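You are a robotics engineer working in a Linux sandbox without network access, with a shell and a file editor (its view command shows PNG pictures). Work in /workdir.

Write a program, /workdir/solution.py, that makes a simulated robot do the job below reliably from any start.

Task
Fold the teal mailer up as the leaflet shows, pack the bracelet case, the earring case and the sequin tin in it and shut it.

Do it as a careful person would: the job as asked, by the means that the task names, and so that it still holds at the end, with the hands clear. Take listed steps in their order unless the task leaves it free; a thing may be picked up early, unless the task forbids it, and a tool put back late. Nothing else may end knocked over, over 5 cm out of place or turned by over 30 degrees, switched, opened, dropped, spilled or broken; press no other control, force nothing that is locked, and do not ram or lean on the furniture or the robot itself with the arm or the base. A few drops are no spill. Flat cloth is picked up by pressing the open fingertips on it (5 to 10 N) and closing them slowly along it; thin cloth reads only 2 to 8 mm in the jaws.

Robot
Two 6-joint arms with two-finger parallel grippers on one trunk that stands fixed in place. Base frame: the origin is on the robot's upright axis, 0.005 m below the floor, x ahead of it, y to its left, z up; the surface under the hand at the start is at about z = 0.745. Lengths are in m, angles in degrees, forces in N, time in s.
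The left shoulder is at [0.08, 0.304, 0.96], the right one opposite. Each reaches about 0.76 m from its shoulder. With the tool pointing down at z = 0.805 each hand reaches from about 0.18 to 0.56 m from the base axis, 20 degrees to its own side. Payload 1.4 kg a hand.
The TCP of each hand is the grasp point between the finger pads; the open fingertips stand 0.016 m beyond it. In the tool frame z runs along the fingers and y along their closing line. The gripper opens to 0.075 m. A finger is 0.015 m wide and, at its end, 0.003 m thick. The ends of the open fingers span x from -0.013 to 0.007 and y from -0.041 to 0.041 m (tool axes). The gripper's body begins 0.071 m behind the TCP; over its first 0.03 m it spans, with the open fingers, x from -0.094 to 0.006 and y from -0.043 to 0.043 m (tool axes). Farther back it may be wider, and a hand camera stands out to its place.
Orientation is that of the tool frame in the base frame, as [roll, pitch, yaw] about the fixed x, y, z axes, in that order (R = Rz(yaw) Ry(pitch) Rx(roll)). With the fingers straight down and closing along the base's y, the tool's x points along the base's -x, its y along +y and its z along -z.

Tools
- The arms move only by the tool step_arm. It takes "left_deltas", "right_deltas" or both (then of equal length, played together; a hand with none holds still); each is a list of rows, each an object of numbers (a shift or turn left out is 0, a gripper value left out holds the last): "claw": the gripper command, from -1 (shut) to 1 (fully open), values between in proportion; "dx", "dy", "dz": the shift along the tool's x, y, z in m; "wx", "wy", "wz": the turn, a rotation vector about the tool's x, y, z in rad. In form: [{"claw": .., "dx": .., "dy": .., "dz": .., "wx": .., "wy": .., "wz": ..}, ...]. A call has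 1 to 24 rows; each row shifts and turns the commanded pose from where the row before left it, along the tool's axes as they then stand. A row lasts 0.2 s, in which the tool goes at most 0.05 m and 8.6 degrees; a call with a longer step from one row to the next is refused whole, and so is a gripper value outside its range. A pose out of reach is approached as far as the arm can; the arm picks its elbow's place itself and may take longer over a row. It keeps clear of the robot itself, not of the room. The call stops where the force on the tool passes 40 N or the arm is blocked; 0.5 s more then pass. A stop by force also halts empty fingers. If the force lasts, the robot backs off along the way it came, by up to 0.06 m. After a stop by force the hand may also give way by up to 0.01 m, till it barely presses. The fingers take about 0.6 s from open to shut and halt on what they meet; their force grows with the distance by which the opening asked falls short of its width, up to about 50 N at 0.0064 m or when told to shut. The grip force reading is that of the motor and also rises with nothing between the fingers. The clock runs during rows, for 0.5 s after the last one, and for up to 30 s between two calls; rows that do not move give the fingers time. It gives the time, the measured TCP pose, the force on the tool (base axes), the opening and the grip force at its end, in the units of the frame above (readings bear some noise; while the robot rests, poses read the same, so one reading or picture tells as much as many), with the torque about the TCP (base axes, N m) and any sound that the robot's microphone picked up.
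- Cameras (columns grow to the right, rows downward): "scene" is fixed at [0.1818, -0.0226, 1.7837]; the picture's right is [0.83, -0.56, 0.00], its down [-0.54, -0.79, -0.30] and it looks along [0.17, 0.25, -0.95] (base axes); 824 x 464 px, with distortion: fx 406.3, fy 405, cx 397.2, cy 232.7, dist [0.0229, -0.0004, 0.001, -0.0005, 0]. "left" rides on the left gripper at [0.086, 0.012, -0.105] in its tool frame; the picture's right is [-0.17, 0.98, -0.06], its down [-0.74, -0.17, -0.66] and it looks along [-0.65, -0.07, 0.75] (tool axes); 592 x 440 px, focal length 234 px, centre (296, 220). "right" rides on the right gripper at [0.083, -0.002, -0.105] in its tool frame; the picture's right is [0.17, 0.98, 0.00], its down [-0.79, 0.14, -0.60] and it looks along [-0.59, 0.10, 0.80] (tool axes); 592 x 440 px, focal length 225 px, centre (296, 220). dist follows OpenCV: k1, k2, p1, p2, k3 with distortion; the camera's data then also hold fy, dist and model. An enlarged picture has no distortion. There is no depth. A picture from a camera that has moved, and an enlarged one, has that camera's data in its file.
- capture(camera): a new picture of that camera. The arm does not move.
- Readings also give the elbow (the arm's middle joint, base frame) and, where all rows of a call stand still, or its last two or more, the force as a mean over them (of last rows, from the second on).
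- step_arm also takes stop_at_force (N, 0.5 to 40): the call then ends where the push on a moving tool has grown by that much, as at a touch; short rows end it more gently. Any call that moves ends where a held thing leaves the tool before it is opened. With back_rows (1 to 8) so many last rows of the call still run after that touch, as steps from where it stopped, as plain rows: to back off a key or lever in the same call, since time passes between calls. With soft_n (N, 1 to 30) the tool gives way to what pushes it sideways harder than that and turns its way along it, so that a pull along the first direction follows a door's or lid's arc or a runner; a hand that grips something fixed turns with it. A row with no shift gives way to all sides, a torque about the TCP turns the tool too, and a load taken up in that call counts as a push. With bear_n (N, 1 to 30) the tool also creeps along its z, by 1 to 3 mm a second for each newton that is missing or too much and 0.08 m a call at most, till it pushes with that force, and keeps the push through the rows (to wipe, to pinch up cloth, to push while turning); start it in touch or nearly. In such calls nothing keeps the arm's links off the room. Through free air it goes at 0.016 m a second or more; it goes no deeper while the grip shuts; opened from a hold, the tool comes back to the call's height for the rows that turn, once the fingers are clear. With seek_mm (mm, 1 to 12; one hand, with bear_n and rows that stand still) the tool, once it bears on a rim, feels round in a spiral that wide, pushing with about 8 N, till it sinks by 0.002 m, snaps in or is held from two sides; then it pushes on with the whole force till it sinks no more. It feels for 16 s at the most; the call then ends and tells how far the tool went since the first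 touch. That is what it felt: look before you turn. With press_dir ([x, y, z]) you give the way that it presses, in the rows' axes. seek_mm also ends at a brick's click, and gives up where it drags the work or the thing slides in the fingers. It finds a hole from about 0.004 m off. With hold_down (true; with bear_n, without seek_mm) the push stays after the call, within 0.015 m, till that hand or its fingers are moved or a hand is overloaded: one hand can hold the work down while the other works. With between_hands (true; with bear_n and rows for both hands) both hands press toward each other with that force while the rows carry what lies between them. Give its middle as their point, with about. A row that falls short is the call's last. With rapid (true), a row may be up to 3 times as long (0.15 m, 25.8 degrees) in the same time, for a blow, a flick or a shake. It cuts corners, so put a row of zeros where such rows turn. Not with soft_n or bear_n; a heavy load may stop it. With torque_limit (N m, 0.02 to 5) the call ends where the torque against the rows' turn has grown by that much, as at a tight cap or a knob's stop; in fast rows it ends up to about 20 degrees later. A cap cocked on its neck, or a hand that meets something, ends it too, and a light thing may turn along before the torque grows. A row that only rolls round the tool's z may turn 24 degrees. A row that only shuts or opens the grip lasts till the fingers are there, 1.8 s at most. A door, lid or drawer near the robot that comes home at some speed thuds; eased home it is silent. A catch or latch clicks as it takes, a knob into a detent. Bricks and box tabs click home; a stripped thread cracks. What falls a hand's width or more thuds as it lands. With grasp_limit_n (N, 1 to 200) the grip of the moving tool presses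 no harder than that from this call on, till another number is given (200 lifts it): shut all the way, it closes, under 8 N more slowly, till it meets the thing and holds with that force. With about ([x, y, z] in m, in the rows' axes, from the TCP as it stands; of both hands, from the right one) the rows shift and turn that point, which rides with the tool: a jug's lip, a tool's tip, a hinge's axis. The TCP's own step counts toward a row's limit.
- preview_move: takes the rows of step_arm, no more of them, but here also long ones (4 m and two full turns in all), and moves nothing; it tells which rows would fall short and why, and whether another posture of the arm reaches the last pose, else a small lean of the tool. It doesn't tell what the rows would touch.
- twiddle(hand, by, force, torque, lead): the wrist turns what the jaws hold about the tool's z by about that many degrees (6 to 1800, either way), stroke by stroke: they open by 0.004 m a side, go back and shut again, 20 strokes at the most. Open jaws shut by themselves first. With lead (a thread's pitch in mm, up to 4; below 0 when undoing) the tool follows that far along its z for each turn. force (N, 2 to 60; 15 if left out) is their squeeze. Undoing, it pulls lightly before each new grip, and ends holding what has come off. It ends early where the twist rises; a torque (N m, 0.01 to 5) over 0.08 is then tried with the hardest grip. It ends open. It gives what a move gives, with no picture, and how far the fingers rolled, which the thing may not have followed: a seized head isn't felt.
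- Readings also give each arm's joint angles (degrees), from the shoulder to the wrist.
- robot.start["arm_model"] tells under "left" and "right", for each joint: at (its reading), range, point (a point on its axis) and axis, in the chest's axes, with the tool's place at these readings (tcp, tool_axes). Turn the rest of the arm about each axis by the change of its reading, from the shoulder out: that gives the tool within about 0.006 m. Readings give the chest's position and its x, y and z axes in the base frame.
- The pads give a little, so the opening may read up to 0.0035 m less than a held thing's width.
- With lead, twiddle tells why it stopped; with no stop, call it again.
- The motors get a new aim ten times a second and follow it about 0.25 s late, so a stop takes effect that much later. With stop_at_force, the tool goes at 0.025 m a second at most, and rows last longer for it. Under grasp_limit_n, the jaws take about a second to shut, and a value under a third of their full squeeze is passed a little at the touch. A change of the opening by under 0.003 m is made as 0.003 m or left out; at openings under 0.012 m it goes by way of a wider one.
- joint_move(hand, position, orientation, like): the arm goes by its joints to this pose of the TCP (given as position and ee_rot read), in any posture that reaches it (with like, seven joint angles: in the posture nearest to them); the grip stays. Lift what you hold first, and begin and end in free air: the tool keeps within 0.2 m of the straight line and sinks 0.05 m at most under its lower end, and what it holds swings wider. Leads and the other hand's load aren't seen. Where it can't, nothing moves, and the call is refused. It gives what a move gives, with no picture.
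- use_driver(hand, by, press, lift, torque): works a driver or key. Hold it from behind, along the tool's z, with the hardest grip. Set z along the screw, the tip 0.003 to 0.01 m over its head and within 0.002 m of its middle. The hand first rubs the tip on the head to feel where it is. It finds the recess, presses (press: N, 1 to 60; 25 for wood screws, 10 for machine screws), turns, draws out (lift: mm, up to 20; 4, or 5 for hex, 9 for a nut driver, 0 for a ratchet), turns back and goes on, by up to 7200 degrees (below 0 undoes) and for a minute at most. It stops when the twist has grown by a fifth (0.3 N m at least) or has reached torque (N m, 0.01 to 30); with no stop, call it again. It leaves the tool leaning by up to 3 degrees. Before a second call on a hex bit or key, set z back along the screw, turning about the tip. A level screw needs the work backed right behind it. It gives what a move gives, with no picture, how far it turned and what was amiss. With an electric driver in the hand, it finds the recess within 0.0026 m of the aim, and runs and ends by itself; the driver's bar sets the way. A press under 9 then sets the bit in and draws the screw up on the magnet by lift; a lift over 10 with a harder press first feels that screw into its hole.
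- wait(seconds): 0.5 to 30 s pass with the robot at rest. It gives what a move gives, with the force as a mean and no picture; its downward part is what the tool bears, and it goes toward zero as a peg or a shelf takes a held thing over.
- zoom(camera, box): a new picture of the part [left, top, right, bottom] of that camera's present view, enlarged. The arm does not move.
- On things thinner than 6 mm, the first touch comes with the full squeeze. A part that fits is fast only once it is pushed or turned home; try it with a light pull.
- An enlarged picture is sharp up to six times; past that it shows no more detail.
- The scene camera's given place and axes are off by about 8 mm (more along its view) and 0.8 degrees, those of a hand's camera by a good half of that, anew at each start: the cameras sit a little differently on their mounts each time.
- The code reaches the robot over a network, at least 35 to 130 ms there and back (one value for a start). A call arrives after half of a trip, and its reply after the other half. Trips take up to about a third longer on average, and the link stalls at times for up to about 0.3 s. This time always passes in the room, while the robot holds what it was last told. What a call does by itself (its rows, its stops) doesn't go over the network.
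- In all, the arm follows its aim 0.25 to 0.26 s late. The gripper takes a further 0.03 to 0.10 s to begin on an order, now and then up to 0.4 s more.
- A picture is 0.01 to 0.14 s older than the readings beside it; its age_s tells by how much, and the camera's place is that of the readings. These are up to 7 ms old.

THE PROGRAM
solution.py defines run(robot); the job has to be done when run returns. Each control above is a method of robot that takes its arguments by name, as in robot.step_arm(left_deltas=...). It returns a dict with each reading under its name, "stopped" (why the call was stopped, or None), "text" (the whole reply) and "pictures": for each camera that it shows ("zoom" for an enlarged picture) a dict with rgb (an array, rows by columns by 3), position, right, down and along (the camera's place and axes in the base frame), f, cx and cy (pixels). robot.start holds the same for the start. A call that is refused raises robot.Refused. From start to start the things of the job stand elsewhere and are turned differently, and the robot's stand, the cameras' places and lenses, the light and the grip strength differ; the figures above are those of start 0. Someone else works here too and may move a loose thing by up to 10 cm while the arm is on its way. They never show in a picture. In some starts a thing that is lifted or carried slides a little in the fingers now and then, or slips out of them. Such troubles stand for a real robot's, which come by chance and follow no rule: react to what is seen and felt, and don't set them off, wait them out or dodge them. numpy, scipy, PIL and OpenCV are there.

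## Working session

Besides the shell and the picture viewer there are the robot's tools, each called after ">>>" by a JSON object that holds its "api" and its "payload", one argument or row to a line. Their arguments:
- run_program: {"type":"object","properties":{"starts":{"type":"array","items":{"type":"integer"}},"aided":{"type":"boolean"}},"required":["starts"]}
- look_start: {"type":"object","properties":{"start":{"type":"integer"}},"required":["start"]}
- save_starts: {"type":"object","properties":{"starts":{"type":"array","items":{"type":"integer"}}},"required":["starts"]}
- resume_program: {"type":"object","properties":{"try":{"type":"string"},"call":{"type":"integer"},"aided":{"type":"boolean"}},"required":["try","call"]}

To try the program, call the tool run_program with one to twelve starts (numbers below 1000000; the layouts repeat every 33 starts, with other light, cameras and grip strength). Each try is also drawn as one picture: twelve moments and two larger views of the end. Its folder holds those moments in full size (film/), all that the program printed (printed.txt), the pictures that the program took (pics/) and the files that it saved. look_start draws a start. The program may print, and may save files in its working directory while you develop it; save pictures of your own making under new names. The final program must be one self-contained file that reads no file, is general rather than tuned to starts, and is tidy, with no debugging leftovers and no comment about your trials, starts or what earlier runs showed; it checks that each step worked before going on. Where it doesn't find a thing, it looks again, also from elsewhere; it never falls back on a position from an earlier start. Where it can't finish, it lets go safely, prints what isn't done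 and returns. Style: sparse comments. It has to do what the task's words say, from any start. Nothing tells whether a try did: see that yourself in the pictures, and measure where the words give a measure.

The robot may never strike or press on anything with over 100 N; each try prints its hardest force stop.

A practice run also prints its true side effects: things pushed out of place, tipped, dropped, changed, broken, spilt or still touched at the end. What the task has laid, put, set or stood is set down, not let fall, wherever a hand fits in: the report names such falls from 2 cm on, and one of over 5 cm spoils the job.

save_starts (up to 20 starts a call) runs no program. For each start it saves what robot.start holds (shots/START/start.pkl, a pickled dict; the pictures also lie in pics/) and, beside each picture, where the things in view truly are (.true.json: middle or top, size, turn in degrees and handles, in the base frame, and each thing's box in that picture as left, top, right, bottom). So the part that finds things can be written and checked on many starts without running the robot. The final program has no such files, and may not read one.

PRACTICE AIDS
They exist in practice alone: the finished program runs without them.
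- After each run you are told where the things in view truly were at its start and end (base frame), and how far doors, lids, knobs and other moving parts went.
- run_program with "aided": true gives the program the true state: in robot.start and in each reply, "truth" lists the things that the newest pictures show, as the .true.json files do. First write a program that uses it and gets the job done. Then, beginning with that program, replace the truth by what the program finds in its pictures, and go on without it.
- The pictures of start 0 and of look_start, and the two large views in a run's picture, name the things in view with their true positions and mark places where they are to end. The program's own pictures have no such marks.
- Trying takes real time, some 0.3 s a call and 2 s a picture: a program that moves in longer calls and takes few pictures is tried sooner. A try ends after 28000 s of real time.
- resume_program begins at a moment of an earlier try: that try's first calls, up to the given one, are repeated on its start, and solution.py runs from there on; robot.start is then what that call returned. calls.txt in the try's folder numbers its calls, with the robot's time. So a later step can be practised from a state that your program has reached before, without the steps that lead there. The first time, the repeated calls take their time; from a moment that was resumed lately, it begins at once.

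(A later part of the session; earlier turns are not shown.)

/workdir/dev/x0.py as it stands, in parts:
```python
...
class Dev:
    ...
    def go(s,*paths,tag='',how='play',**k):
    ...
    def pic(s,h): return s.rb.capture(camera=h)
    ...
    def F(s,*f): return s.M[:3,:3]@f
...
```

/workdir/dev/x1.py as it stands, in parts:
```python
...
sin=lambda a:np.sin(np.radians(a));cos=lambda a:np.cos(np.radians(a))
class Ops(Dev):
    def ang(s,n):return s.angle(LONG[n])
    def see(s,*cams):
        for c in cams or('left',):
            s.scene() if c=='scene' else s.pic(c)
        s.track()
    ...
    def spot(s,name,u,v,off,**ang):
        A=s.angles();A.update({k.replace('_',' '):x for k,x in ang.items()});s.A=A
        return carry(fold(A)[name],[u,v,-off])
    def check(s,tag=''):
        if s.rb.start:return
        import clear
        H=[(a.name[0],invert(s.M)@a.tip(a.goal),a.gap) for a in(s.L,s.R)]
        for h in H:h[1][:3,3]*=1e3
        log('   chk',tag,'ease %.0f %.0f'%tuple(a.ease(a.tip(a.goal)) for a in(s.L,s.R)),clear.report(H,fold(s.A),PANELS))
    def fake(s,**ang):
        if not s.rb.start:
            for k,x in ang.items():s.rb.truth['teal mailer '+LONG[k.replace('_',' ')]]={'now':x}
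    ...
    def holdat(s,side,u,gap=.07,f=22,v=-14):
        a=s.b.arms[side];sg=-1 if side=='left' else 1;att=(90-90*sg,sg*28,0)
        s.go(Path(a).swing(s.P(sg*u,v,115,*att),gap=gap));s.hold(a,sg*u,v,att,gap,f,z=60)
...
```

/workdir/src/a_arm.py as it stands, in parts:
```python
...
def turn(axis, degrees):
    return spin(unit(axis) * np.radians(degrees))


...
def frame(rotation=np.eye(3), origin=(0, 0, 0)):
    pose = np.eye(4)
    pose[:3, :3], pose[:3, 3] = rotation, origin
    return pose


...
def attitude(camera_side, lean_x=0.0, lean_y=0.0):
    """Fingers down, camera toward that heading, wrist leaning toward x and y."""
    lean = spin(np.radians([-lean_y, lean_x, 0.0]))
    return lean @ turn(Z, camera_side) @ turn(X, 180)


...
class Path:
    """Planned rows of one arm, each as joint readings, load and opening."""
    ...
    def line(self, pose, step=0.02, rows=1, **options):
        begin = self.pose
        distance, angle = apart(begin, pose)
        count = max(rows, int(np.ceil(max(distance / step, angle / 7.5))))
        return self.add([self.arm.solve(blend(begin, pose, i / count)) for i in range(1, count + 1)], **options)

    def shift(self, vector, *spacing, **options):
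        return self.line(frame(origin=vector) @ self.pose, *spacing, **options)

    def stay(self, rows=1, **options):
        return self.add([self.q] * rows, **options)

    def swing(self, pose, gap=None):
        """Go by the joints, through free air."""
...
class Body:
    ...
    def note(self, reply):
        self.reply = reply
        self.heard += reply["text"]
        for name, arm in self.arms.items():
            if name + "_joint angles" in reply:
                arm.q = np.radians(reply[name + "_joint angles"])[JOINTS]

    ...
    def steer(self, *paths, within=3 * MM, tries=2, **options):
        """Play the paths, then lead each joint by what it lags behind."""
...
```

```bash
cd /workdir; cat dev/devkit.py dev/dry.py dev/d.sh dev/last.sh dev/tr.sh dev/clear.py dev/off.py dev/vis.py dev/mont.py; ls runs; ls runs/045_start12 runs/045_start12/pics
```

```text
import pickle,numpy as np,time
np.set_printoptions(suppress=True,precision=1,linewidth=220)
LOG=open('log.txt','w');TRACE=open('trace.txt','w')
def log(*a): print(*a,file=LOG);LOG.flush()
SHORT={'front wall':'F','back wall':'B','lid':'L','tuck flap':'T'}
for s in('left','right'):
    for k,v in {'front ear':'fe','back ear':'be','outer wall':'o','wall top':'t','inner wall':'i','lid wing':'w'}.items():SHORT[s+' '+k]=s[0].upper()+v
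def truthline(tr):
    o=[]
    for t in tr:
        n=t['name']
        if n=='teal mailer':o.insert(0,"%.0f,%.0f,%.0f"%tuple(np.array(t['centre'])*1e3)+f" y{t['yaw']:.0f}"+(f" t{t['tilt']}" if t['tilt'] else ''))
        elif n[12:] in SHORT and abs(t.get('now',0))>.5:o.append(f"{SHORT[n[12:]]}={t['now']:.0f}")
    return ' '.join(o[:1]+sorted(o[1:]))
class Spy:
    """Counts calls, keeps replies and logs what is unusual."""
    def __init__(s,robot,n=0):s._r=robot;s.start=robot.start;s.Refused=robot.Refused;s.n=n;s.truth={};s.calls=[];s.t=0;s._tr(robot.start)
    def _tr(s,r):
        for t in r.get('truth') or []:s.truth[t['name']]=t
    def __getattr__(s,k):
        f=getattr(s._r,k)
        def g(**a):
            try:r=f(**a)
            except s.Refused as e:log('   REFUSED',k,str(e)[:200]);raise
            s.n+=1;s._tr(r);s.t=r.get('time_s',s.t);s.last=r
            if r.get('truth'):print(f'#{s.n}',truthline(r['truth']),file=TRACE,flush=True)
            if k in('capture','zoom'):
                if r.get('truth'):log(f'  #{s.n}',truthline(r['truth']))
            else:
                x=[l for l in r['text'].split('\n') if not l.startswith(('time_s','left_','right_','chest','left joints allow','right joints allow','stops so far'))]
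                if x:log(f'  #{s.n} !!',' | '.join(x)[:300])
            return r
        return g
import sys,os,runpy,numpy as np
os.makedirs('/tmp/dry',exist_ok=True);os.chdir('/tmp/dry');sys.path.insert(0,'/workdir/dev')
import x0
class Fake:
    class Refused(Exception):pass
    start={}
    def __getattr__(s,k):
        def f(**a):
            r={'text':'time_s','stopped':None,'pictures':{}}
            for h in('left','right'):r.update({h+'_force':np.zeros(3),h+'_wrist_torque':np.zeros(3),h+'_finger_gap':0.002})
            return r
        return f
play=x0.Body.play
def p2(s,*p,**k):
    play(s,*p,**k)
    for a in s.arms.values():a.q=a.goal
    if x0.between(s)<12:x0.log('   ARMS NEAR',round(x0.between(s)))
x0.Body.play=p2
if len(sys.argv)>1:
    def tr(s):s.M[:2,3]=[float(a) for a in sys.argv[1:3]];s.M[:3,:3]=x0.turn(x0.Z,float(sys.argv[3]))
    x0.Dev.track=tr
runpy.run_path('/workdir/solution.py')['run'](Fake());print('dry ok')
#!/bin/bash
cd /workdir; python3 dev/dry.py $@ 2>&1 | tail -3; cat /tmp/dry/log.txt | sed -E 's/ [lr]-[a-z]+ (front|back) ear [0-9]@h([123][0-9]|40)x-?[0-9]+//g' | grep -v "ease [0-9][0-9] [0-9][0-9] *$" | grep -v '^#'
#!/bin/bash
# usage: last.sh [skip pics] [count] [cols] [width]
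cd /workdir; D=$(ls -d runs/*/ | tail -1); echo $D; cut -c1-220 ${D}log.txt | sed 's/ gap 0.0$//' | awk -v s="${FROM:-0}" 'NR>s'; tail -5 ${D}printed.txt; tail -1 ${D}calls.txt
if [ -n "$1" ]; then python3 dev/mont.py dev/a.png ${3:-4} ${4:-400} $(ls ${D}pics/*.png | tail -n +$(($1+1)) | head -${2:-12}); fi
#!/bin/bash
# usage: tr.sh 'names|to|drop'
cd /workdir; D=$(ls -d runs/*/ | tail -1); sed -E "s/ ($1)=-?[0-9]+//g; s/,742//" ${D}trace.txt | uniq -f1
# offline clearance model (mm, tip frame)
import numpy as np,cv2
def _loft(secs):
    E=[]
    for s in secs:E+=list(zip(s,np.roll(s,1,0)))
    for a,b in zip(secs,secs[1:]):E+=list(zip(a,b))
    return E
def _rect(x0,x1,y0,y1,h):return np.array([[x0,y0,-h],[x1,y0,-h],[x1,y1,-h],[x0,y1,-h]],float)
def gedges(gap):
    g=gap*500;E=[]
    for s in(1,-1):E+=_loft([_rect(a,b,s*g,s*(g+t),h) for h,a,b,t in((0,-5,6,3),(20,-19,7,7),(40,-40,8,16),(55,-68,8,26),(62,-95,8,28),(80,-95,8,28))])
    E+=_loft([_rect(-92,4,-44,44,h) for h in(80,105)])+_loft([_rect(-92,4,-g,g,70)])
    t=np.arange(10)*np.pi/5
    E+=_loft([np.c_[-44+r*np.cos(t),r*np.sin(t),-h+0*t] for h,r in((105,30),(150,30),(160,45),(260,50))])
    E+=_loft([_rect(78,118,-15,25,h) for h in(112,150)])+[(np.array([-14,0,-135.]),np.array([80,5,-135.]))]
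    return E
_c={}
def gpoints(gap):
    k=round(gap*500)
    if k not in _c:_c[k]=np.vstack([np.linspace(a,b,int(np.linalg.norm(b-a)/4)+2) for a,b in gedges(k/500)])
    return _c[k]
def polydist(P,poly):
    a=np.array(poly,float);b=np.roll(a,-1,0);d=b-a;r=P[:,None,:2]-a
    t=np.clip((r*d).sum(-1)/(d*d).sum(-1),0,1);e=np.linalg.norm(r-t[...,None]*d,axis=-1).min(1)
    with np.errstate(all='ignore'):ins=(((a[:,1]>P[:,1:2])!=(b[:,1]>P[:,1:2]))&(r[...,0]<d[:,0]*r[...,1]/d[:,1])).sum(1)%2
    return np.hypot(e*(1-ins),P[:,2])
def report(hands,poses,PANELS,limit=8,skip=14):
    """hands: [(name,T in mailer mm,gap)]"""
    o=[];W=[]
    for n,T,gap in hands:
        G=gpoints(gap);P=G@T[:3,:3].T+T[:3,3];W.append(P);k=G[:,2]<-skip;P=P[k];G=G[k]
        if P[:,2].min()<limit-3:o.append(f'{n}-table {P[:,2].min():.0f}@h{-G[P[:,2].argmin(),2]:.0f}')
        for name,Q in poses.items():
            d=polydist((P-Q[:3,3])@Q[:3,:3],PANELS[name][3]);e=d-np.minimum(limit,-G[:,2]*.12)
            if e.min()<0:i=e.argmin();o.append(f'{n}-{name} {d[i]:.0f}@h{-G[i,2]:.0f}x{G[i,0]:.0f}')
    if len(W)>1:
        from scipy.spatial import cKDTree
        d=cKDTree(W[0]).query(W[1])[0].min()
        if d<20:o.append(f'hands {d:.0f}')
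    return ' '.join(o)
def draw(hands,poses,PANELS,S=.75):
    out=[]
    for A,c in(([[1,0,0],[0,-1,0]],(210,170)),([[1,0,0],[0,0,-1]],(210,280)),([[0,1,0],[0,0,-1]],(210,280))):
        im=np.full((300,420,3),255,'u1');f=lambda P:(P@np.array(A).T*S+c).astype(int)
        for name,Q in poses.items():cv2.polylines(im,[f(np.c_[PANELS[name][3],np.zeros(len(PANELS[name][3]))]@Q[:3,:3].T+Q[:3,3])],1,(130,130,0),1,16)
        for (n,T,gap),col in zip(hands,((0,0,220),(40,40,40))):
            for e in gedges(gap):cv2.polylines(im,[f(np.array(e)@T[:3,:3].T+T[:3,3])],0,col,1,16)
        out.append(im)
    return np.hstack(out)
def room(T,gap,poses,PANELS,names,skip=22):
    G=gpoints(gap);G=G[G[:,2]<-skip];P=G@T[:3,:3].T+T[:3,3];m=P[:,2].min()
    for n in names:Q=poses[n];m=min(m,polydist((P-Q[:3,3])@Q[:3,:3],PANELS[n][3]).min())
    return m
# offline helpers
import sys,os;sys.path.insert(0,'/workdir/dev');os.makedirs('/tmp/dry',exist_ok=True);os.chdir('/tmp/dry')
from x0 import *
import clear
st=pickle.load(open('/workdir/shots/12/start.pkl','rb'));ARM={h[0].upper():Arm(h,st) for h in HANDS}
def W(x,y,yaw):return frame(turn(Z,yaw),[x,y,.742])
def T(p,*att):return frame(attitude(*att),p)
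def margin(h,M,P):
    a=ARM[h];Q=P.copy();Q[:3,3]*=MM
    return float(a.ease(M@Q))
def show(frames,draw=None):
    ims=[]
    for i,(hands,ang) in enumerate(frames):
        P=fold(ang);r=clear.report(hands,P,PANELS)
        if r:print(i,r)
        if draw and i in draw:ims.append(clear.draw(hands,P,PANELS))
    if ims:cv2.imwrite('/workdir/dev/a.png',np.vstack(ims))
import numpy as np,cv2
from scipy.spatial.transform import Rotation as Ro
from scipy.optimize import least_squares
HALF=[(0,-114),(5,-115.3),(9,-119.5),(10.3,-124.5),(95.5,-124.5),(95.5,-122.5),(128.5,-120.5),(153,-107),(153,-69),(149,-65),(96,-65),(96,-62.8),(162.7,-62.8),(162.7,-59),(168,-58.7),(230,-56),
 (230,56),(168,58.7),(162.7,59),(162.7,62.8),(96,62.8),(96,65),(149,65),(153,69),(153,107),(128.5,120.5),(95.5,122.5),(95.5,124.5),(88,125),(88,127),(96,128.5),(105,133),(113,139),(123,149.5),(141,177.5),(141,218),(88,236.5),(88,243.9),(82.5,243.9),(82.5,276),(81.3,284),(77,291.5),(69,297.7),(59,300),(0,300)]
OUT=np.array(HALF+[(-u,v) for u,v in HALF[-2:0:-1]])/1000
def samples(poly,step=0.005,minlen=0.006):
    P=[];T=[]
    for a,b in zip(poly,np.roll(poly,-1,0)):
        L=np.linalg.norm(b-a)
        if L<minlen:continue
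        n=max(1,int(L/step))
        for i in range(n):P.append(a+(b-a)*(i+.5)/n);T.append((b-a)/L)
    return np.array(P),np.array(T)
P2,T2=samples(OUT)
k=~((np.abs(P2[:,0])<0.155)&(np.abs(np.abs(P2[:,1])-0.064)<0.003))&~((np.abs(P2[:,0])>0.229)&(np.abs(np.abs(P2[:,1])-0.0325)<0.014))&~((np.abs(P2[:,0])<0.1)&(np.abs(P2[:,1]-0.125)<0.005))
P3=np.c_[P2[k],np.zeros(k.sum())];N3=np.c_[T2[k,1],-T2[k,0],np.zeros(k.sum())]
def campose(p): return Ro.from_matrix(np.c_[p['right'],p['down'],p['along']]).as_matrix(),np.array(p['position'],float)
def proj(p,R,t,X):
    d=(X-t)@R;z=np.maximum(d[...,2],1e-3);x=d[...,0]/z;y=d[...,1]/z
    if p.get('dist') is not None:
        k1,k2,p1,p2,k3=p['dist'];r2=x*x+y*y;k=1+r2*(k1+r2*(k2+r2*k3));x,y=x*k+2*p1*x*y+p2*(r2+2*x*x),y*k+p1*(r2+2*y*y)+2*p2*x*y
    return np.stack([x*p['f']+p['cx']-.5,y*p.get('fy',p['f'])+p['cy']-.5],-1)
def edges(p,a,n,L):
    im=p['rgb'].astype('f4');s=np.arange(-L-5,L+5.01,0.5)
    xy=(a[:,None]+s[None,:,None]*n[:,None]).astype('f4')
    c=cv2.remap(im,xy[...,0],xy[...,1],cv2.INTER_LINEAR,borderValue=0)
    te=(c[...,1]-c[...,0]);tn=te/(c[...,1]+c[...,0]+20);br=c.max(-1)
    m=len(s);i=np.arange(10,m-10)
    g=te[:,i-2]+te[:,i-1]-te[:,i+1]-te[:,i+2]
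    ok=(tn[:,i-6]>0.12)&(tn[:,i+8]<tn[:,i-6]-0.12)&(br[:,i+9]>0.62*br[:,i-6])
    sc=g*ok*(1-0.4*np.abs(s[i])/L)
    j=sc.argmax(1);r=np.arange(len(a));good=(sc[r,j]>8)&(j>0)&(j<len(i)-1)
    j=np.clip(j,1,len(i)-2);y0,y1,y2=g[r,j-1],g[r,j],g[r,j+1]
    return s[i][j]+0.5*np.clip(0.5*(y0-y2)/np.minimum(y0-2*y1+y2,-1e-3),-1,1),good
def fitcam(p,X,N,Ls=(30,20,10,5,3)):
    R0,t0=campose(p);x=np.zeros(6)
    f=lambda x,X:proj(p,Ro.from_rotvec(x[3:]).as_matrix()@R0,t0+x[:3],X)
    T=np.cross([0,0,1],N)
    for L in Ls:
        a=f(x,X);t=f(x,X+T*1e-3)-a;n=np.c_[t[:,1],-t[:,0]];n/=np.linalg.norm(n,axis=1)[:,None]+1e-9;n*=np.sign(((f(x,X+N*1e-3)-a)*n).sum(1))[:,None]
        d,g=edges(p,a,n,L);b=a+d[:,None]*n
        r=least_squares(lambda x:np.r_[((f(x,X[g])-b[g])*n[g]).sum(1),x[:3]/0.05*L/10,x[3:]/0.3*L/10],x,loss='cauchy',f_scale=L/5,x_scale=0.01);x=r.x
    C=np.linalg.inv(r.jac.T@r.jac)
    return Ro.from_rotvec(x[3:]).as_matrix()@R0,t0+x[:3],g.sum(),np.median(np.abs(r.fun)),np.sqrt(np.diag(C)),(g,r.fun[:-6])
import sys
from PIL import Image, ImageDraw
def mont(files,out,cols=3,w=None):
    ims=[Image.open(f).convert('RGB') for f in files]
    if w: ims=[i.resize((w,int(i.size[1]*w/i.size[0]))) for i in ims]
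    W=max(i.size[0] for i in ims);H=max(i.size[1] for i in ims)
    M=Image.new('RGB',(W*cols,H*((len(ims)+cols-1)//cols)))
    for k,i in enumerate(ims):
        ImageDraw.Draw(i).text((3,3),files[k].split('/')[-1],fill='yellow')
        M.paste(i,(W*(k%cols),H*(k//cols)))
    M.save(out);print(M.size)
if __name__=='__main__':
    mont(sys.argv[4:],sys.argv[1],int(sys.argv[2]),int(sys.argv[3]) or None)
003_start3
004_start3
005_start12
005_start15
006_start12
007_start12
008_start32
009_start22
010_start22
011_start22
012_start22
013_start22
014_start22
015_start22
016_start22
017_start22
018_start22
019_start22
020_start22
021_start22
022_start22
023_start22
024_start22
025_start22
026_start22
027_start12
028_start22
029_start22
030_start12
031_start12
032_start12
033_start12
034_start12
035_start12
036_start12
037_start12
038_start12
039_start12
040_start12
041_start12
042_start12
043_start12
044_start12
045_start12
runs/045_start12:
calls.txt
film
film.png
log.txt
pics
pressed.pkl
printed.txt
side2.pkl
solution.py
trace.txt

runs/045_start12/pics:
389_right.json
389_right.png
394_right.json
394_right.png
407_right.json
407_right.png
418_left.json
418_left.png
420_left.json
420_left.png
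422_left.json
422_left.png
```

```bash
cd /workdir; cat runs/045_start12/printed.txt | head -60; ls start0/pics; ls shots/12 shots/12/pics
```

```text
000_left.json
000_left.png
000_right.json
000_right.png
000_scene.json
000_scene.png
shots/12:
pics
start.pkl

shots/12/pics:
000_left.json
000_left.png
000_left.true.json
000_right.json
000_right.png
000_right.true.json
000_scene.json
000_scene.png
000_scene.true.json
```

View /workdir/runs/045_start12/film.png

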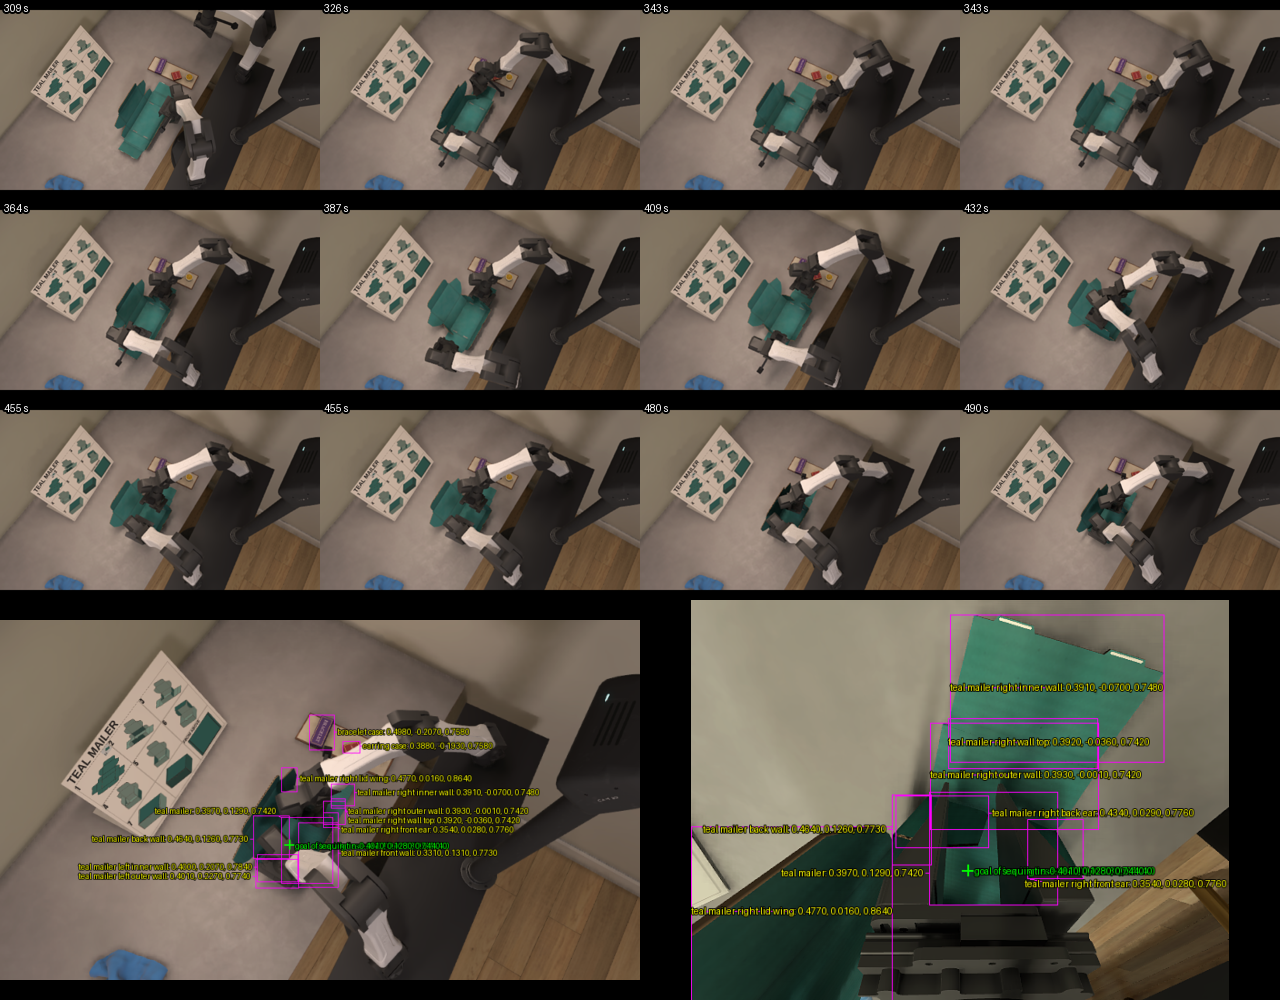

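```bash
cd /workdir; cat runs/045_start12/log.txt | cut -c1-200; python3 - <<'E'
import json
d=json.load(open('shots/12/pics/000_scene.true.json'))
for t in (d if isinstance(d,list) else d.get('things',d)):
    print(json.dumps(t)[:420])
E
```

```text
#340 over ears r at125,-3,58 err1,-0,-2 F3,-2,0 g 75.0 0.1
  #341 403,113,742 y-90 F=61 Lbe=104 Lfe=103 Li=74 Lo=96 Lt=9 Rbe=83 Rfe=76 Ri=11
#342 ears r at125,-3,50 err3,3,5 F-5,6,3 g 74.8 0.1
#343 ears r at125,5,49 err-0,2,4 F5,-4,4 g 74.8 0.1
#344 ears r at125,14,48 err-3,1,4 F1,-0,1 g 74.8 0.1
#345 ears r at125,21,47 err-2,0,4 F-4,3,3 g 74.8 0.0
#346 ears r at124,29,45 err-3,-1,4 F-3,4,5 g 74.8 0.1
#347 ears r at125,27,39 err3,4,5 F6,-6,5 g 75.0 0.1
#348 ears r at124,24,38 err2,13,4 F-2,4,6 g 65.0 0.7
#349 ears r at124,20,38 err0,5,6 F-1,3,8 g 56.2 0.9
#350 ears r at124,17,36 err-2,-2,6 F-2,1,11 g 48.0 0.0
#351 ears r at124,14,34 err-5,-3,5 F6,-4,10 g 39.2 0.5
#352 ears r at124,10,32 err-4,3,7 F-0,-3,14 g 32.0 0.1
#353 pressed r at124,10,32 err-4,2,6 F0,-3,18 g 32.0 0.0
  #354 403,113,742 y-91 Lbe=90 Lfe=90 Li=85 Lo=90 Lt=10 Rbe=90 Rfe=76 Ri=11
SAVED pressed 354
#355 phi 103 l at-75,-22,53 err-9,-2,-6 F0,2,4 g 54.0 0.1
#356 phi 115 l at-76,-22,45 err-2,-4,-5 F-1,1,2 g 50.0 0.7
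#357 phi 126 l at-78,-22,37 err-1,-0,-1 F-1,-1,3 g 47.4 0.0
#358 phi 137 l at-80,-22,31 err-1,0,3 F-1,-4,3 g 39.8 1.6
  #359 !! stopped in row 3 (left hand): the held thing left the tool; the commanded pose is now the measured one
TROUBLE stopped in row 3 (left hand): the held thing left the tool; the commanded pose is now the measured one
#361 phi 148 l at-83,-22,33 err-0,0,-0 F-1,-1,0 g 33.8 4.7
#362 phi 159 l at-87,-22,21 err2,-0,10 F-2,-4,12 g 26.8 18.6
#363 phi 170 l at-91,-22,19 err3,0,10 F-3,-7,19 g 21.8 25.2
  #364 403,112,742 y-91 Lbe=90 Lfe=90 Li=119 Lo=90 Lt=41 Rbe=88 Rfe=76 Ri=11
#365 shut l at-95,-22,17 err-0,3,2 F-0,-4,14 g 9.6 23.9
  #366 403,112,742 y-91 Lbe=90 Lfe=90 Li=124 Lo=90 Lt=54 Rbe=88 Rfe=76 Ri=11
  #368 397,129,742 y-92 F=80 Lbe=89 Lfe=89 Li=111 Lo=89 Lt=38 Rbe=83 Rfe=76 Ri=11
SAVED side2 368
{"name": "teal mailer", "centre": [0.4, 0.095, 0.742], "size": [0.196, 0.123, 0.003], "yaw": -98.0, "tilt": 0, "foot_top_z": [0.741, 0.744], "box": [338, 258, 421, 330]}
{"name": "bracelet case", "centre": [0.498, -0.207, 0.758], "size": [0.1, 0.04, 0.017], "yaw": 96.0, "tilt": 0, "foot_top_z": [0.75, 0.767], "box": [398, 122, 430, 167]}
{"name": "teal mailer inside", "top": [0.404, 0.094, 0.744], "size": [0.152, 0.096], "yaw": -98.0}
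{"name": "earring case", "centre": [0.388, -0.193, 0.758], "size": [0.05, 0.05, 0.017], "yaw": 134.0, "tilt": 0, "foot_top_z": [0.75, 0.767], "box": [441, 156, 468, 183]}
{"name": "sequin tin", "centre": [0.317, -0.218, 0.758], "size": [0.044, 0.044, 0.017], "yaw": -92.0, "tilt": 0, "foot_top_z": [0.75, 0.767], "box": [477, 164, 497, 185]}
{"name": "teal mailer front wall", "centre": [0.308, 0.107, 0.742], "moves": "turns", "axis": [0.14, 0.99, 0.0], "pivot": [0.339, 0.103, 0.742], "now": 0.0, "shut_open": [90.0, 0.0], "box": [385, 280, 439, 347]}
{"name": "teal mailer left front ear", "centre": [0.326, 0.228, 0.742], "handles": [[0.333, 0.249, 0.742]], "moves": "turns", "axis": [0.99, -0.14, 0.0], "pivot": [0.32, 0.201, 0.742], "now": -0.0, "shut_open": [90.0, 0.0], "box": [371, 330, 408, 364]}
{"name": "teal mailer right front ear", "centre": [0.293, -0.014, 0.742], "handles": [[0.294, -0.037, 0.742]], "moves": "turns", "axis": [-0.99, 0.14, 0.0], "pivot": [0.294, 0.013, 0.742], "now": -0.0, "shut_open": [90.0, 0.0], "box": [447, 240, 469, 270]}
{"name": "teal mailer left outer wall", "centre": [0.418, 0.223, 0.742], "moves": "turns", "axis": [0.99, -0.14, 0.0], "pivot": [0.413, 0.192, 0.742], "now": 0.0, "shut_open": [90.0, 0.0], "box": [318, 296, 384, 355]}
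{"name": "teal mailer right outer wall", "centre": [0.383, -0.034, 0.742], "moves": "turns", "axis": [-0.99, 0.14, 0.0], "pivot": [0.387, -0.003, 0.742], "now": 0.0, "shut_open": [90.0, 0.0], "box": [432, 221, 455, 248]}
{"name": "teal mailer back wall", "centre": [0.492, 0.082, 0.742], "moves": "turns", "axis": [-0.14, -0.99, 0.0], "pivot": [0.461, 0.086, 0.742], "now": -0.0, "shut_open": [90.0, 0.0], "box": [315, 216, 373, 295]}
{"name": "teal mailer left wall top", "centre": [0.422, 0.258, 0.742], "moves": "turns", "axis": [0.99, -0.14, 0.0], "pivot": [0.422, 0.254, 0.742], "now": 0.0, "shut_open": [90.0, 0.0], "box": [319, 320, 364, 356]}
{"name": "teal mailer right wall top", "centre": [0.378, -0.069, 0.742], "moves": "turns", "axis": [-0.99, 0.14, 0.0], "pivot": [0.378, -0.065, 0.742], "now": 0.0, "shut_open": [90.0, 0.0], "box": [429, 215, 455, 234]}
{"name": "teal mailer right inner wall", "centre": [0.373, -0.103, 0.742], "handles": [[0.37, -0.126, 0.742]], "moves": "turns", "axis": [-0.99, 0.14, 0.0], "pivot": [0.377, -0.072, 0.742], "now": 0.0, "shut_open": [90.0, 0.0], "box": [419, 185, 469, 233]}
{"name": "order board", "centre": [0.418, -0.208, 0.745], "size": [0.1, 0.29, 0.009], "yaw": -89.0, "tilt": 0, "foot_top_z": [0.741, 0.75], "box": [379, 119, 511, 206]}
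{"name": "teal mailer left inner wall", "centre": [0.427, 0.292, 0.742], "handles": [[0.43, 0.315, 0.742]], "moves": "turns", "axis": [0.99, -0.14, 0.0], "pivot": [0.423, 0.261, 0.742], "now": 0.0, "shut_open": [90.0, 0.0], "box": [301, 323, 363, 380]}
```

```bash
cd /workdir
cat > solution.py <<'E'
import sys;sys.path.insert(0,'/workdir/dev')
from x1 import *
def run(robot):
    s=d=Ops(robot,'040_start12/moved.pkl');L,R,F=d.L,d.R,d.F
    d.fake(front=75,tuck=17,left_inner=30,right_inner=11,back=72,lid=7)
    U=30;t0=s.ang('front') or 75
    P=lambda t,off=0:s.P(*s.spot('front',U,-61.5-52,np.interp(t,[100,150],[4,1.5])+off,front=t),turn(X,np.interp(t,[80,120,150],[35,35,22]))@attitude(0,10,0))
    s.holdat('left',130,.04,v=30)
    s.go(Path(R).swing(frame(origin=s.F(0,-.025,.04))@P(t0),gap=.003))
    s.steer(Path(R).line(frame(origin=s.F(0,-.015,0))@P(t0),.01),within=.001,tries=2);s.check()
    for t in np.linspace(t0+3,140,7):
        s.steer(Path(R).line(P(t),rows=2),tag='front %d'%t if t>120 else '',tries=1+(t>130));s.check(round(t))
    s.pic('right')
    for f in(6,12,18,24,30):
        t=s.ang('front') if s.rb.start else 145
        s.go(Path(R).line(P(t+2),rows=3,force=F(0,f*sin(t)*.6,-f)),tag='f %d'%f);s.pic('right');s.check()
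    s.go(Path(R).stay(4,relax=True));s.pic('right')
    p=Path(R)
    for t in(130,115,100,90,82,74,66,55):p.line(P(t),rows=2)
    s.go(p.shift(s.F(0,-.03,.06)));s.see('right')
E
dev/d.sh
```

```text
dry ok
   chk  ease 27 26 l-left wing 7@h62x-47
   chk 78 ease 27 44 l-left wing 7@h62x-47
   chk 88 ease 27 53 l-left wing 7@h62x-47
   chk 99 ease 27 59 l-left wing 7@h62x-47
   chk 109 ease 27 60 l-left wing 7@h62x-47
   chk 119 ease 27 60 l-left wing 7@h62x-47
   chk 130 ease 27 64 l-left wing 7@h62x-47
   chk 140 ease 27 62 l-left wing 7@h62x-47
   chk  ease 27 59 l-left wing 7@h62x-47
   chk  ease 27 59 l-left wing 7@h62x-47
   chk  ease 27 59 l-left wing 7@h62x-47
   chk  ease 27 59 l-left wing 7@h62x-47
   chk  ease 27 59 l-left wing 7@h62x-47
```

>>> {"api": "resume_program", "payload": {
  "try": "040_start12",
  "call": 225,
  "aided": true
}}

```text
start 12: the program ran to its end; ended at 343 s after 28 calls; force stops 0; side effects: mailer left side is still touched; picture: runs/046_start12/film.png
truly, at the start (base frame, m): teal mailer middle [0.4, 0.095, 0.742], turned -98.0 degrees; bracelet case middle [0.498, -0.207, 0.758], turned 96.0 degrees; teal mailer inside top [0.404, 0.094, 0.744], turned -98.0 degrees; earring case middle [0.388, -0.193, 0.758], turned 134.0 degrees; sequin tin middle [0.317, -0.218, 0.758], turned -92.0 degrees; teal mailer front wall middle [0.308, 0.107, 0.742], turned to 0.0 degrees (shut 90.0, open 0.0); teal mailer left front ear middle [0.326, 0.228, 0.742], turned to -0.0 degrees (shut 90.0, open 0.0); teal mailer right front ear middle [0.293, -0.014, 0.742], turned to -0.0 degrees (shut 90.0, open 0.0); teal mailer left outer wall middle [0.418, 0.223, 0.742], turned to 0.0 degrees (shut 90.0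, open 0.0); teal mailer right outer wall middle [0.383, -0.034, 0.742], turned to 0.0 degrees (shut 90.0, open 0.0); teal mailer back wall middle [0.492, 0.082, 0.742], turned to -0.0 degrees (shut 90.0, open 0.0); teal mailer left wall top middle [0.422, 0.258, 0.742], turned to 0.0 degrees (shut 90.0, open 0.0); teal mailer right wall top middle [0.378, -0.069, 0.742], turned to 0.0 degrees (shut 90.0, open 0.0); teal mailer right inner wall middle [0.373, -0.103, 0.742], turned to 0.0 degrees (shut 90.0, open 0.0); order board middle [0.418, -0.208, 0.745], turned -89.0 degrees; teal mailer left inner wall middle [0.427, 0.292, 0.742], turned to 0.0 degrees (shut 90.0, open 0.0)
truly, at the end (base frame, m): teal mailer middle [0.407, 0.112, 0.742], turned -89.0 degrees; bracelet case middle [0.498, -0.207, 0.758], turned 96.0 degrees; teal mailer inside top [0.411, 0.112, 0.744], turned -89.0 degrees; earring case middle [0.388, -0.193, 0.758], turned 134.0 degrees; sequin tin middle [0.317, -0.218, 0.758], turned -92.0 degrees; teal mailer left outer wall middle [0.405, 0.242, 0.742], turned to -0.0 degrees (shut 90.0, open 0.0); teal mailer left wall top middle [0.405, 0.277, 0.742], turned to 0.6 degrees (shut 90.0, open 0.0); teal mailer left back ear middle [0.478, 0.235, 0.77], turned to -0.9 degrees (shut 90.0, open 0.0); teal mailer left inner wall middle [0.405, 0.307, 0.759], turned to 31.7 degrees (shut 90.0, open 0.0); teal mailer left front ear middle [0.331, 0.231, 0.772], turned to -28.3 degrees (shut 90.0, open 0.0); teal mailer front wall middle [0.345, 0.112, 0.773], turned to 90.5 degrees (shut 90.0, open 0.0); teal mailer left lid wing middle [0.504, 0.224, 0.86], turned to 0.2 degrees (shut 90.0, open 0.0); teal mailer right front ear middle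 [0.333, -0.008, 0.772], turned to -28.3 degrees (shut 90.0, open 0.0); teal mailer back wall middle [0.479, 0.113, 0.772], turned to 70.2 degrees (shut 90.0, open 0.0); teal mailer lid middle [0.505, 0.113, 0.859], turned to 4.9 degrees (shut 90.0, open 0.0); teal mailer right outer wall middle [0.408, -0.018, 0.742], turned to -0.0 degrees (shut 90.0, open 0.0)
truly, parts that move: teal mailer front wall turns from 90 (shut) to 0 (open) degrees: 0 at the start, 0 to 156.1 on the way, 90.5 at the end; teal mailer left front ear turns from 90 (shut) to 0 (open) degrees: -0 at the start, -59.9 to -0 on the way, -28.3 at the end; teal mailer right front ear turns from 90 (shut) to 0 (open) degrees: -0 at the start, -59.9 to -0 on the way, -28.3 at the end; teal mailer left outer wall turns from 90 (shut) to 0 (open) degrees: 0 at the start, 0 to 0 on the way, -0 at the end; teal mailer right outer wall turns from 90 (shut) to 0 (open) degrees: 0 at the start, 0 to 0.4 on the way, -0 at the end; teal mailer back wall turns from 90 (shut) to 0 (open) degrees: -0 at the start, -0 to 70.3 on the way, 70.2 at the end; teal mailer left wall top turns from 90 (shut) to 0 (open) degrees: 0 at the start, 0 to 0.6 on the way, 0.6 at the end; teal mailer right wall top turns from 90 (shut) to 0 (open) degrees: 0 at the start, 0 to 0.2 on the way, 0.2 at the end
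```

```bash
cd /workdir; dev/last.sh; dev/tr.sh 'Li|Ri|T|L'
```

```text
runs/046_start12/
#227 hold l at-130,30,2 err-4,-4,-1 F-1,-1,24 g 40.0 0.0
#236 front 129 r at30,-30,42 err3,-2,1 F6,-7,0 g 3.2 0.1
#238 front 140 r at30,-23,35 err-2,-2,3 F3,-8,2 g 3.2 0.1
  #239 406,112,742 y-90 B=70 F=137 Lbe=-1 Lfe=-3 Li=32 Lt=1 Rbe=-1 Rfe=-3
#240 f 6 r at30,-24,36 err3,1,-1 F-0,-5,6 g 3.2 0.0
  #241 406,112,742 y-90 B=70 F=140 Lbe=-1 Lfe=-7 Li=32 Lt=1 Rbe=-1 Rfe=-7
#242 f 12 r at30,-22,33 err5,1,-3 F2,-10,12 g 3.2 0.0
  #243 406,112,742 y-89 B=70 F=144 Lbe=-1 Lfe=-14 Li=32 Lt=1 Rbe=-1 Rfe=-14
#244 f 18 r at30,-19,31 err8,-0,-5 F0,-11,19 g 3.2 0.0
  #245 406,112,742 y-89 B=70 F=148 Lbe=-1 Lfe=-23 Li=32 Lt=1 Rbe=-1 Rfe=-23
#246 f 24 r at30,-17,28 err8,-1,-6 F-1,-12,25 g 3.2 0.0
  #247 407,112,742 y-89 B=70 F=151 Lbe=-1 Lfe=-32 Li=32 Lt=1 Rbe=-1 Rfe=-32
#248 f 30 r at30,-16,25 err10,-3,-12 F-2,-12,28 g 3.4 0.0
  #249 407,112,742 y-89 B=70 F=155 Lbe=-1 Lfe=-48 Li=32 Lt=1 Rbe=-1 Rfe=-48
  #251 407,112,742 y-89 B=70 F=156 Lbe=-1 Lfe=-59 Li=32 Lt=1 Rbe=-1 Rfe=-59
  #253 407,112,742 y-89 B=70 F=90 L=5 Lbe=-1 Lfe=-28 Li=32 Lt=1 Rfe=-28
253 342.6 s capture
#226 404,113 y-90 B=70 F=74 Lbe=-1 Lfe=-1 Lt=1
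#227 404,113 y-90 B=70 F=74 Lbe=-1 Lfe=-1 Lt=1 Rbe=-1
#228 404,113 y-90 B=70 F=74 Lbe=-1 Lfe=-1 Lt=1 Rfe=-1
#231 404,113 y-90 B=70 F=79 Lbe=-1 Lfe=-1 Lt=1 Rfe=-1
#232 404,113 y-90 B=70 F=87 Lbe=-1 Lfe=-1 Lt=1 Rfe=-1
#233 404,113 y-90 B=70 F=99 Lbe=-1 Lfe=-1 Lt=1 Rfe=-1
#234 404,113 y-90 B=70 F=110 Lbe=-1 Lfe=-1 Lt=1 Rfe=-1
#235 404,113 y-90 B=70 F=120 Lbe=-1 Lfe=-1 Lt=1 Rfe=-1
#236 404,113 y-90 B=70 F=130 Lbe=-1 Lfe=-1 Lt=1 Rbe=-1 Rfe=-1
#237 405,113 y-90 B=70 F=136 Lbe=-1 Lfe=-2 Lt=1 Rbe=-1 Rfe=-2
#238 406,112 y-90 B=70 F=137 Lbe=-1 Lfe=-3 Lt=1 Rbe=-1 Rfe=-3
#240 406,112 y-90 B=70 F=140 Lbe=-1 Lfe=-7 Lt=1 Rbe=-1 Rfe=-7
#242 406,112 y-89 B=70 F=144 Lbe=-1 Lfe=-13 Lt=1 Rbe=-1 Rfe=-13
#243 406,112 y-89 B=70 F=144 Lbe=-1 Lfe=-14 Lt=1 Rbe=-1 Rfe=-14
#244 406,112 y-89 B=70 F=147 Lbe=-1 Lfe=-22 Lt=1 Rbe=-1 Rfe=-22
#245 406,112 y-89 B=70 F=148 Lbe=-1 Lfe=-23 Lt=1 Rbe=-1 Rfe=-23
#246 407,112 y-89 B=70 F=151 Lbe=-1 Lfe=-32 Lt=1 Rbe=-1 Rfe=-32
#248 407,112 y-89 B=70 F=155 Lbe=-1 Lfe=-46 Lt=1 Rbe=-1 Rfe=-46
#249 407,112 y-89 B=70 F=155 Lbe=-1 Lfe=-48 Lt=1 Rbe=-1 Rfe=-48
#250 407,112 y-89 B=70 F=156 Lbe=-1 Lfe=-60 Lt=1 Rbe=-1 Rfe=-60
#251 407,112 y-89 B=70 F=156 Lbe=-1 Lfe=-59 Lt=1 Rbe=-1 Rfe=-59
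#252 407,112 y-89 B=70 F=90 Lbe=-1 Lfe=-28 Lt=1 Rfe=-28
```

```bash
cd /workdir
cat > solution.py <<'E'
import sys;sys.path.insert(0,'/workdir/dev')
from x1 import *
def run(robot):
    s=d=Ops(robot,'040_start12/moved.pkl');L,R,F=d.L,d.R,d.F
    d.fake(front=75,tuck=17,left_inner=30,right_inner=11,back=72,lid=7)
    U=30;t0=s.ang('front') or 75
    P=lambda t,off=0:s.P(*s.spot('front',U,-61.5-52,np.interp(t,[100,150],[4,1.5])+off,front=t),turn(X,np.interp(t,[80,120,150],[35,35,22]))@attitude(0,10,0))
    s.holdat('left',130,.04,v=30)
    s.go(Path(R).swing(frame(origin=s.F(0,-.025,.04))@P(t0),gap=.003))
    s.steer(Path(R).line(frame(origin=s.F(0,-.015,0))@P(t0),.01),within=.001,tries=2);s.check()
    for top,f,wait in((133,0,0),(133,0,30),(143,12,0),(143,12,30),(149,20,0)):
        for t in np.linspace(t0+3,min(top,138),5):
            s.steer(Path(R).line(P(t),rows=2),tries=1)
        if f:s.go(Path(R).line(P(top),rows=4,force=F(0,f*sin(top)*.6,-f)))
        if wait:s.b.note(s.rb.wait(seconds=wait))
        s.pic('right')
        p=Path(R)
        for t in(130,115,100,90,82,74,66,55):p.line(P(t),rows=3,relax=True)
        s.go(p);s.see('right')
E
dev/d.sh | head -3
```

```text
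dry ok
   chk  ease 27 26 l-left wing 7@h62x-47
```

>>> {"api": "resume_program", "payload": {
  "try": "040_start12",
  "call": 225,
  "aided": true
}}

```text
start 12: the program ran to its end; ended at 440 s after 50 calls; force stops 0; side effects: mailer left side is still touched; picture: runs/047_start12/film.png
truly, at the start (base frame, m): teal mailer middle [0.4, 0.095, 0.742], turned -98.0 degrees; bracelet case middle [0.498, -0.207, 0.758], turned 96.0 degrees; teal mailer inside top [0.404, 0.094, 0.744], turned -98.0 degrees; earring case middle [0.388, -0.193, 0.758], turned 134.0 degrees; sequin tin middle [0.317, -0.218, 0.758], turned -92.0 degrees; teal mailer front wall middle [0.308, 0.107, 0.742], turned to 0.0 degrees (shut 90.0, open 0.0); teal mailer left front ear middle [0.326, 0.228, 0.742], turned to -0.0 degrees (shut 90.0, open 0.0); teal mailer right front ear middle [0.293, -0.014, 0.742], turned to -0.0 degrees (shut 90.0, open 0.0); teal mailer left outer wall middle [0.418, 0.223, 0.742], turned to 0.0 degrees (shut 90.0, open 0.0); teal mailer right outer wall middle [0.383, -0.034, 0.742], turned to 0.0 degrees (shut 90.0, open 0.0); teal mailer back wall middle [0.492, 0.082, 0.742], turned to -0.0 degrees (shut 90.0, open 0.0); teal mailer left wall top middle [0.422, 0.258, 0.742], turned to 0.0 degrees (shut 90.0, open 0.0); teal mailer right wall top middle [0.378, -0.069, 0.742], turned to 0.0 degrees (shut 90.0, open 0.0); teal mailer right inner wall middle [0.373, -0.103, 0.742], turned to 0.0 degrees (shut 90.0, open 0.0); order board middle [0.418, -0.208, 0.745], turned -89.0 degrees; teal mailer left inner wall middle [0.427, 0.292, 0.742], turned to 0.0 degrees (shut 90.0, open 0.0)
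truly, at the end (base frame, m): teal mailer middle [0.405, 0.113, 0.742], turned -90.0 degrees; bracelet case middle [0.498, -0.207, 0.758], turned 96.0 degrees; teal mailer inside top [0.409, 0.113, 0.744], turned -90.0 degrees; earring case middle [0.388, -0.193, 0.758], turned 134.0 degrees; sequin tin middle [0.317, -0.218, 0.758], turned -92.0 degrees; teal mailer left outer wall middle [0.405, 0.243, 0.742], turned to -0.0 degrees (shut 90.0, open 0.0); teal mailer left back ear middle [0.477, 0.235, 0.77], turned to -0.9 degrees (shut 90.0, open 0.0); teal mailer front wall middle [0.344, 0.113, 0.773], turned to 91.9 degrees (shut 90.0, open 0.0); teal mailer left inner wall middle [0.405, 0.307, 0.759], turned to 31.7 degrees (shut 90.0, open 0.0); teal mailer right front ear middle [0.332, -0.007, 0.773], turned to -26.3 degrees (shut 90.0, open 0.0); teal mailer left front ear middle [0.332, 0.232, 0.773], turned to -26.3 degrees (shut 90.0, open 0.0); teal mailer left lid wing middle [0.503, 0.223, 0.86], turned to 0.2 degrees (shut 90.0, open 0.0); teal mailer right outer wall middle [0.405, -0.017, 0.742], turned to 0.0 degrees (shut 90.0, open 0.0); teal mailer back wall middle [0.477, 0.113, 0.772], turned to 70.2 degrees (shut 90.0, open 0.0); teal mailer right wall top middle [0.404, -0.052, 0.742], turned to 0.1 degrees (shut 90.0, open 0.0); teal mailer lid middle [0.503, 0.113, 0.859], turned to 4.9 degrees (shut 90.0, open 0.0)
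truly, parts that move: teal mailer front wall turns from 90 (shut) to 0 (open) degrees: 0 at the start, 0 to 154 on the way, 91.9 at the end; teal mailer left front ear turns from 90 (shut) to 0 (open) degrees: -0 at the start, -50.5 to -0 on the way, -26.3 at the end; teal mailer right front ear turns from 90 (shut) to 0 (open) degrees: -0 at the start, -50.5 to -0 on the way, -26.3 at the end; teal mailer left outer wall turns from 90 (shut) to 0 (open) degrees: 0 at the start, 0 to 0.8 on the way, -0 at the end; teal mailer right outer wall turns from 90 (shut) to 0 (open) degrees: 0 at the start, 0 to 0.4 on the way, 0 at the end; teal mailer back wall turns from 90 (shut) to 0 (open) degrees: -0 at the start, -0 to 70.3 on the way, 70.2 at the end; teal mailer left wall top turns from 90 (shut) to 0 (open) degrees: 0 at the start, 0 to 0.6 on the way, 0.6 at the end; teal mailer right wall top turns from 90 (shut) to 0 (open) degrees: 0 at the start, 0 to 0.2 on the way, 0.1 at the end
```

```bash
cd /workdir; dev/last.sh
```

```text
runs/047_start12/
#227 hold l at-130,30,2 err-4,-4,-1 F-1,-1,24 g 40.0 0.0
  #236 404,113,742 y-90 B=70 F=134 Lbe=-1 Lfe=-1 Li=32 Lt=1 Rbe=-1 Rfe=-1
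  #238 404,113,742 y-90 B=70 F=76 Lbe=-1 Lfe=-1 Li=32 Lt=1 Rfe=-1
  #245 404,113,742 y-90 B=70 F=134 Lbe=-1 Lfe=-1 Li=32 Lt=1 Rbe=-1 Rfe=-1
  #247 404,113,742 y-90 B=70 F=78 Lbe=-1 Lfe=-1 Li=32 Lt=1 Rfe=-1
  #254 404,113,742 y-90 B=70 F=142 Lbe=-1 Lfe=-10 Li=32 Lt=1 Rbe=-1 Rfe=-9
  #256 404,113,742 y-90 B=70 F=81 Lbe=-1 Lfe=-1 Li=32 Lt=1 Rfe=-1
  #264 405,113,742 y-90 B=70 F=154 Lbe=-1 Lfe=-50 Li=32 Lt=1 Rbe=-1 Rfe=-50
  #266 405,113,742 y-90 B=70 F=92 Lbe=-1 Lfe=-26 Li=32 Lt=1 Rfe=-26
  #273 405,113,742 y-90 B=70 F=151 Lbe=-1 Lfe=-34 Li=32 Lt=1 Rbe=-1 Rfe=-34
  #275 405,113,742 y-90 B=70 F=92 Lbe=-1 Lfe=-26 Li=32 Lt=1 Rfe=-26
275 440.4 s capture
```

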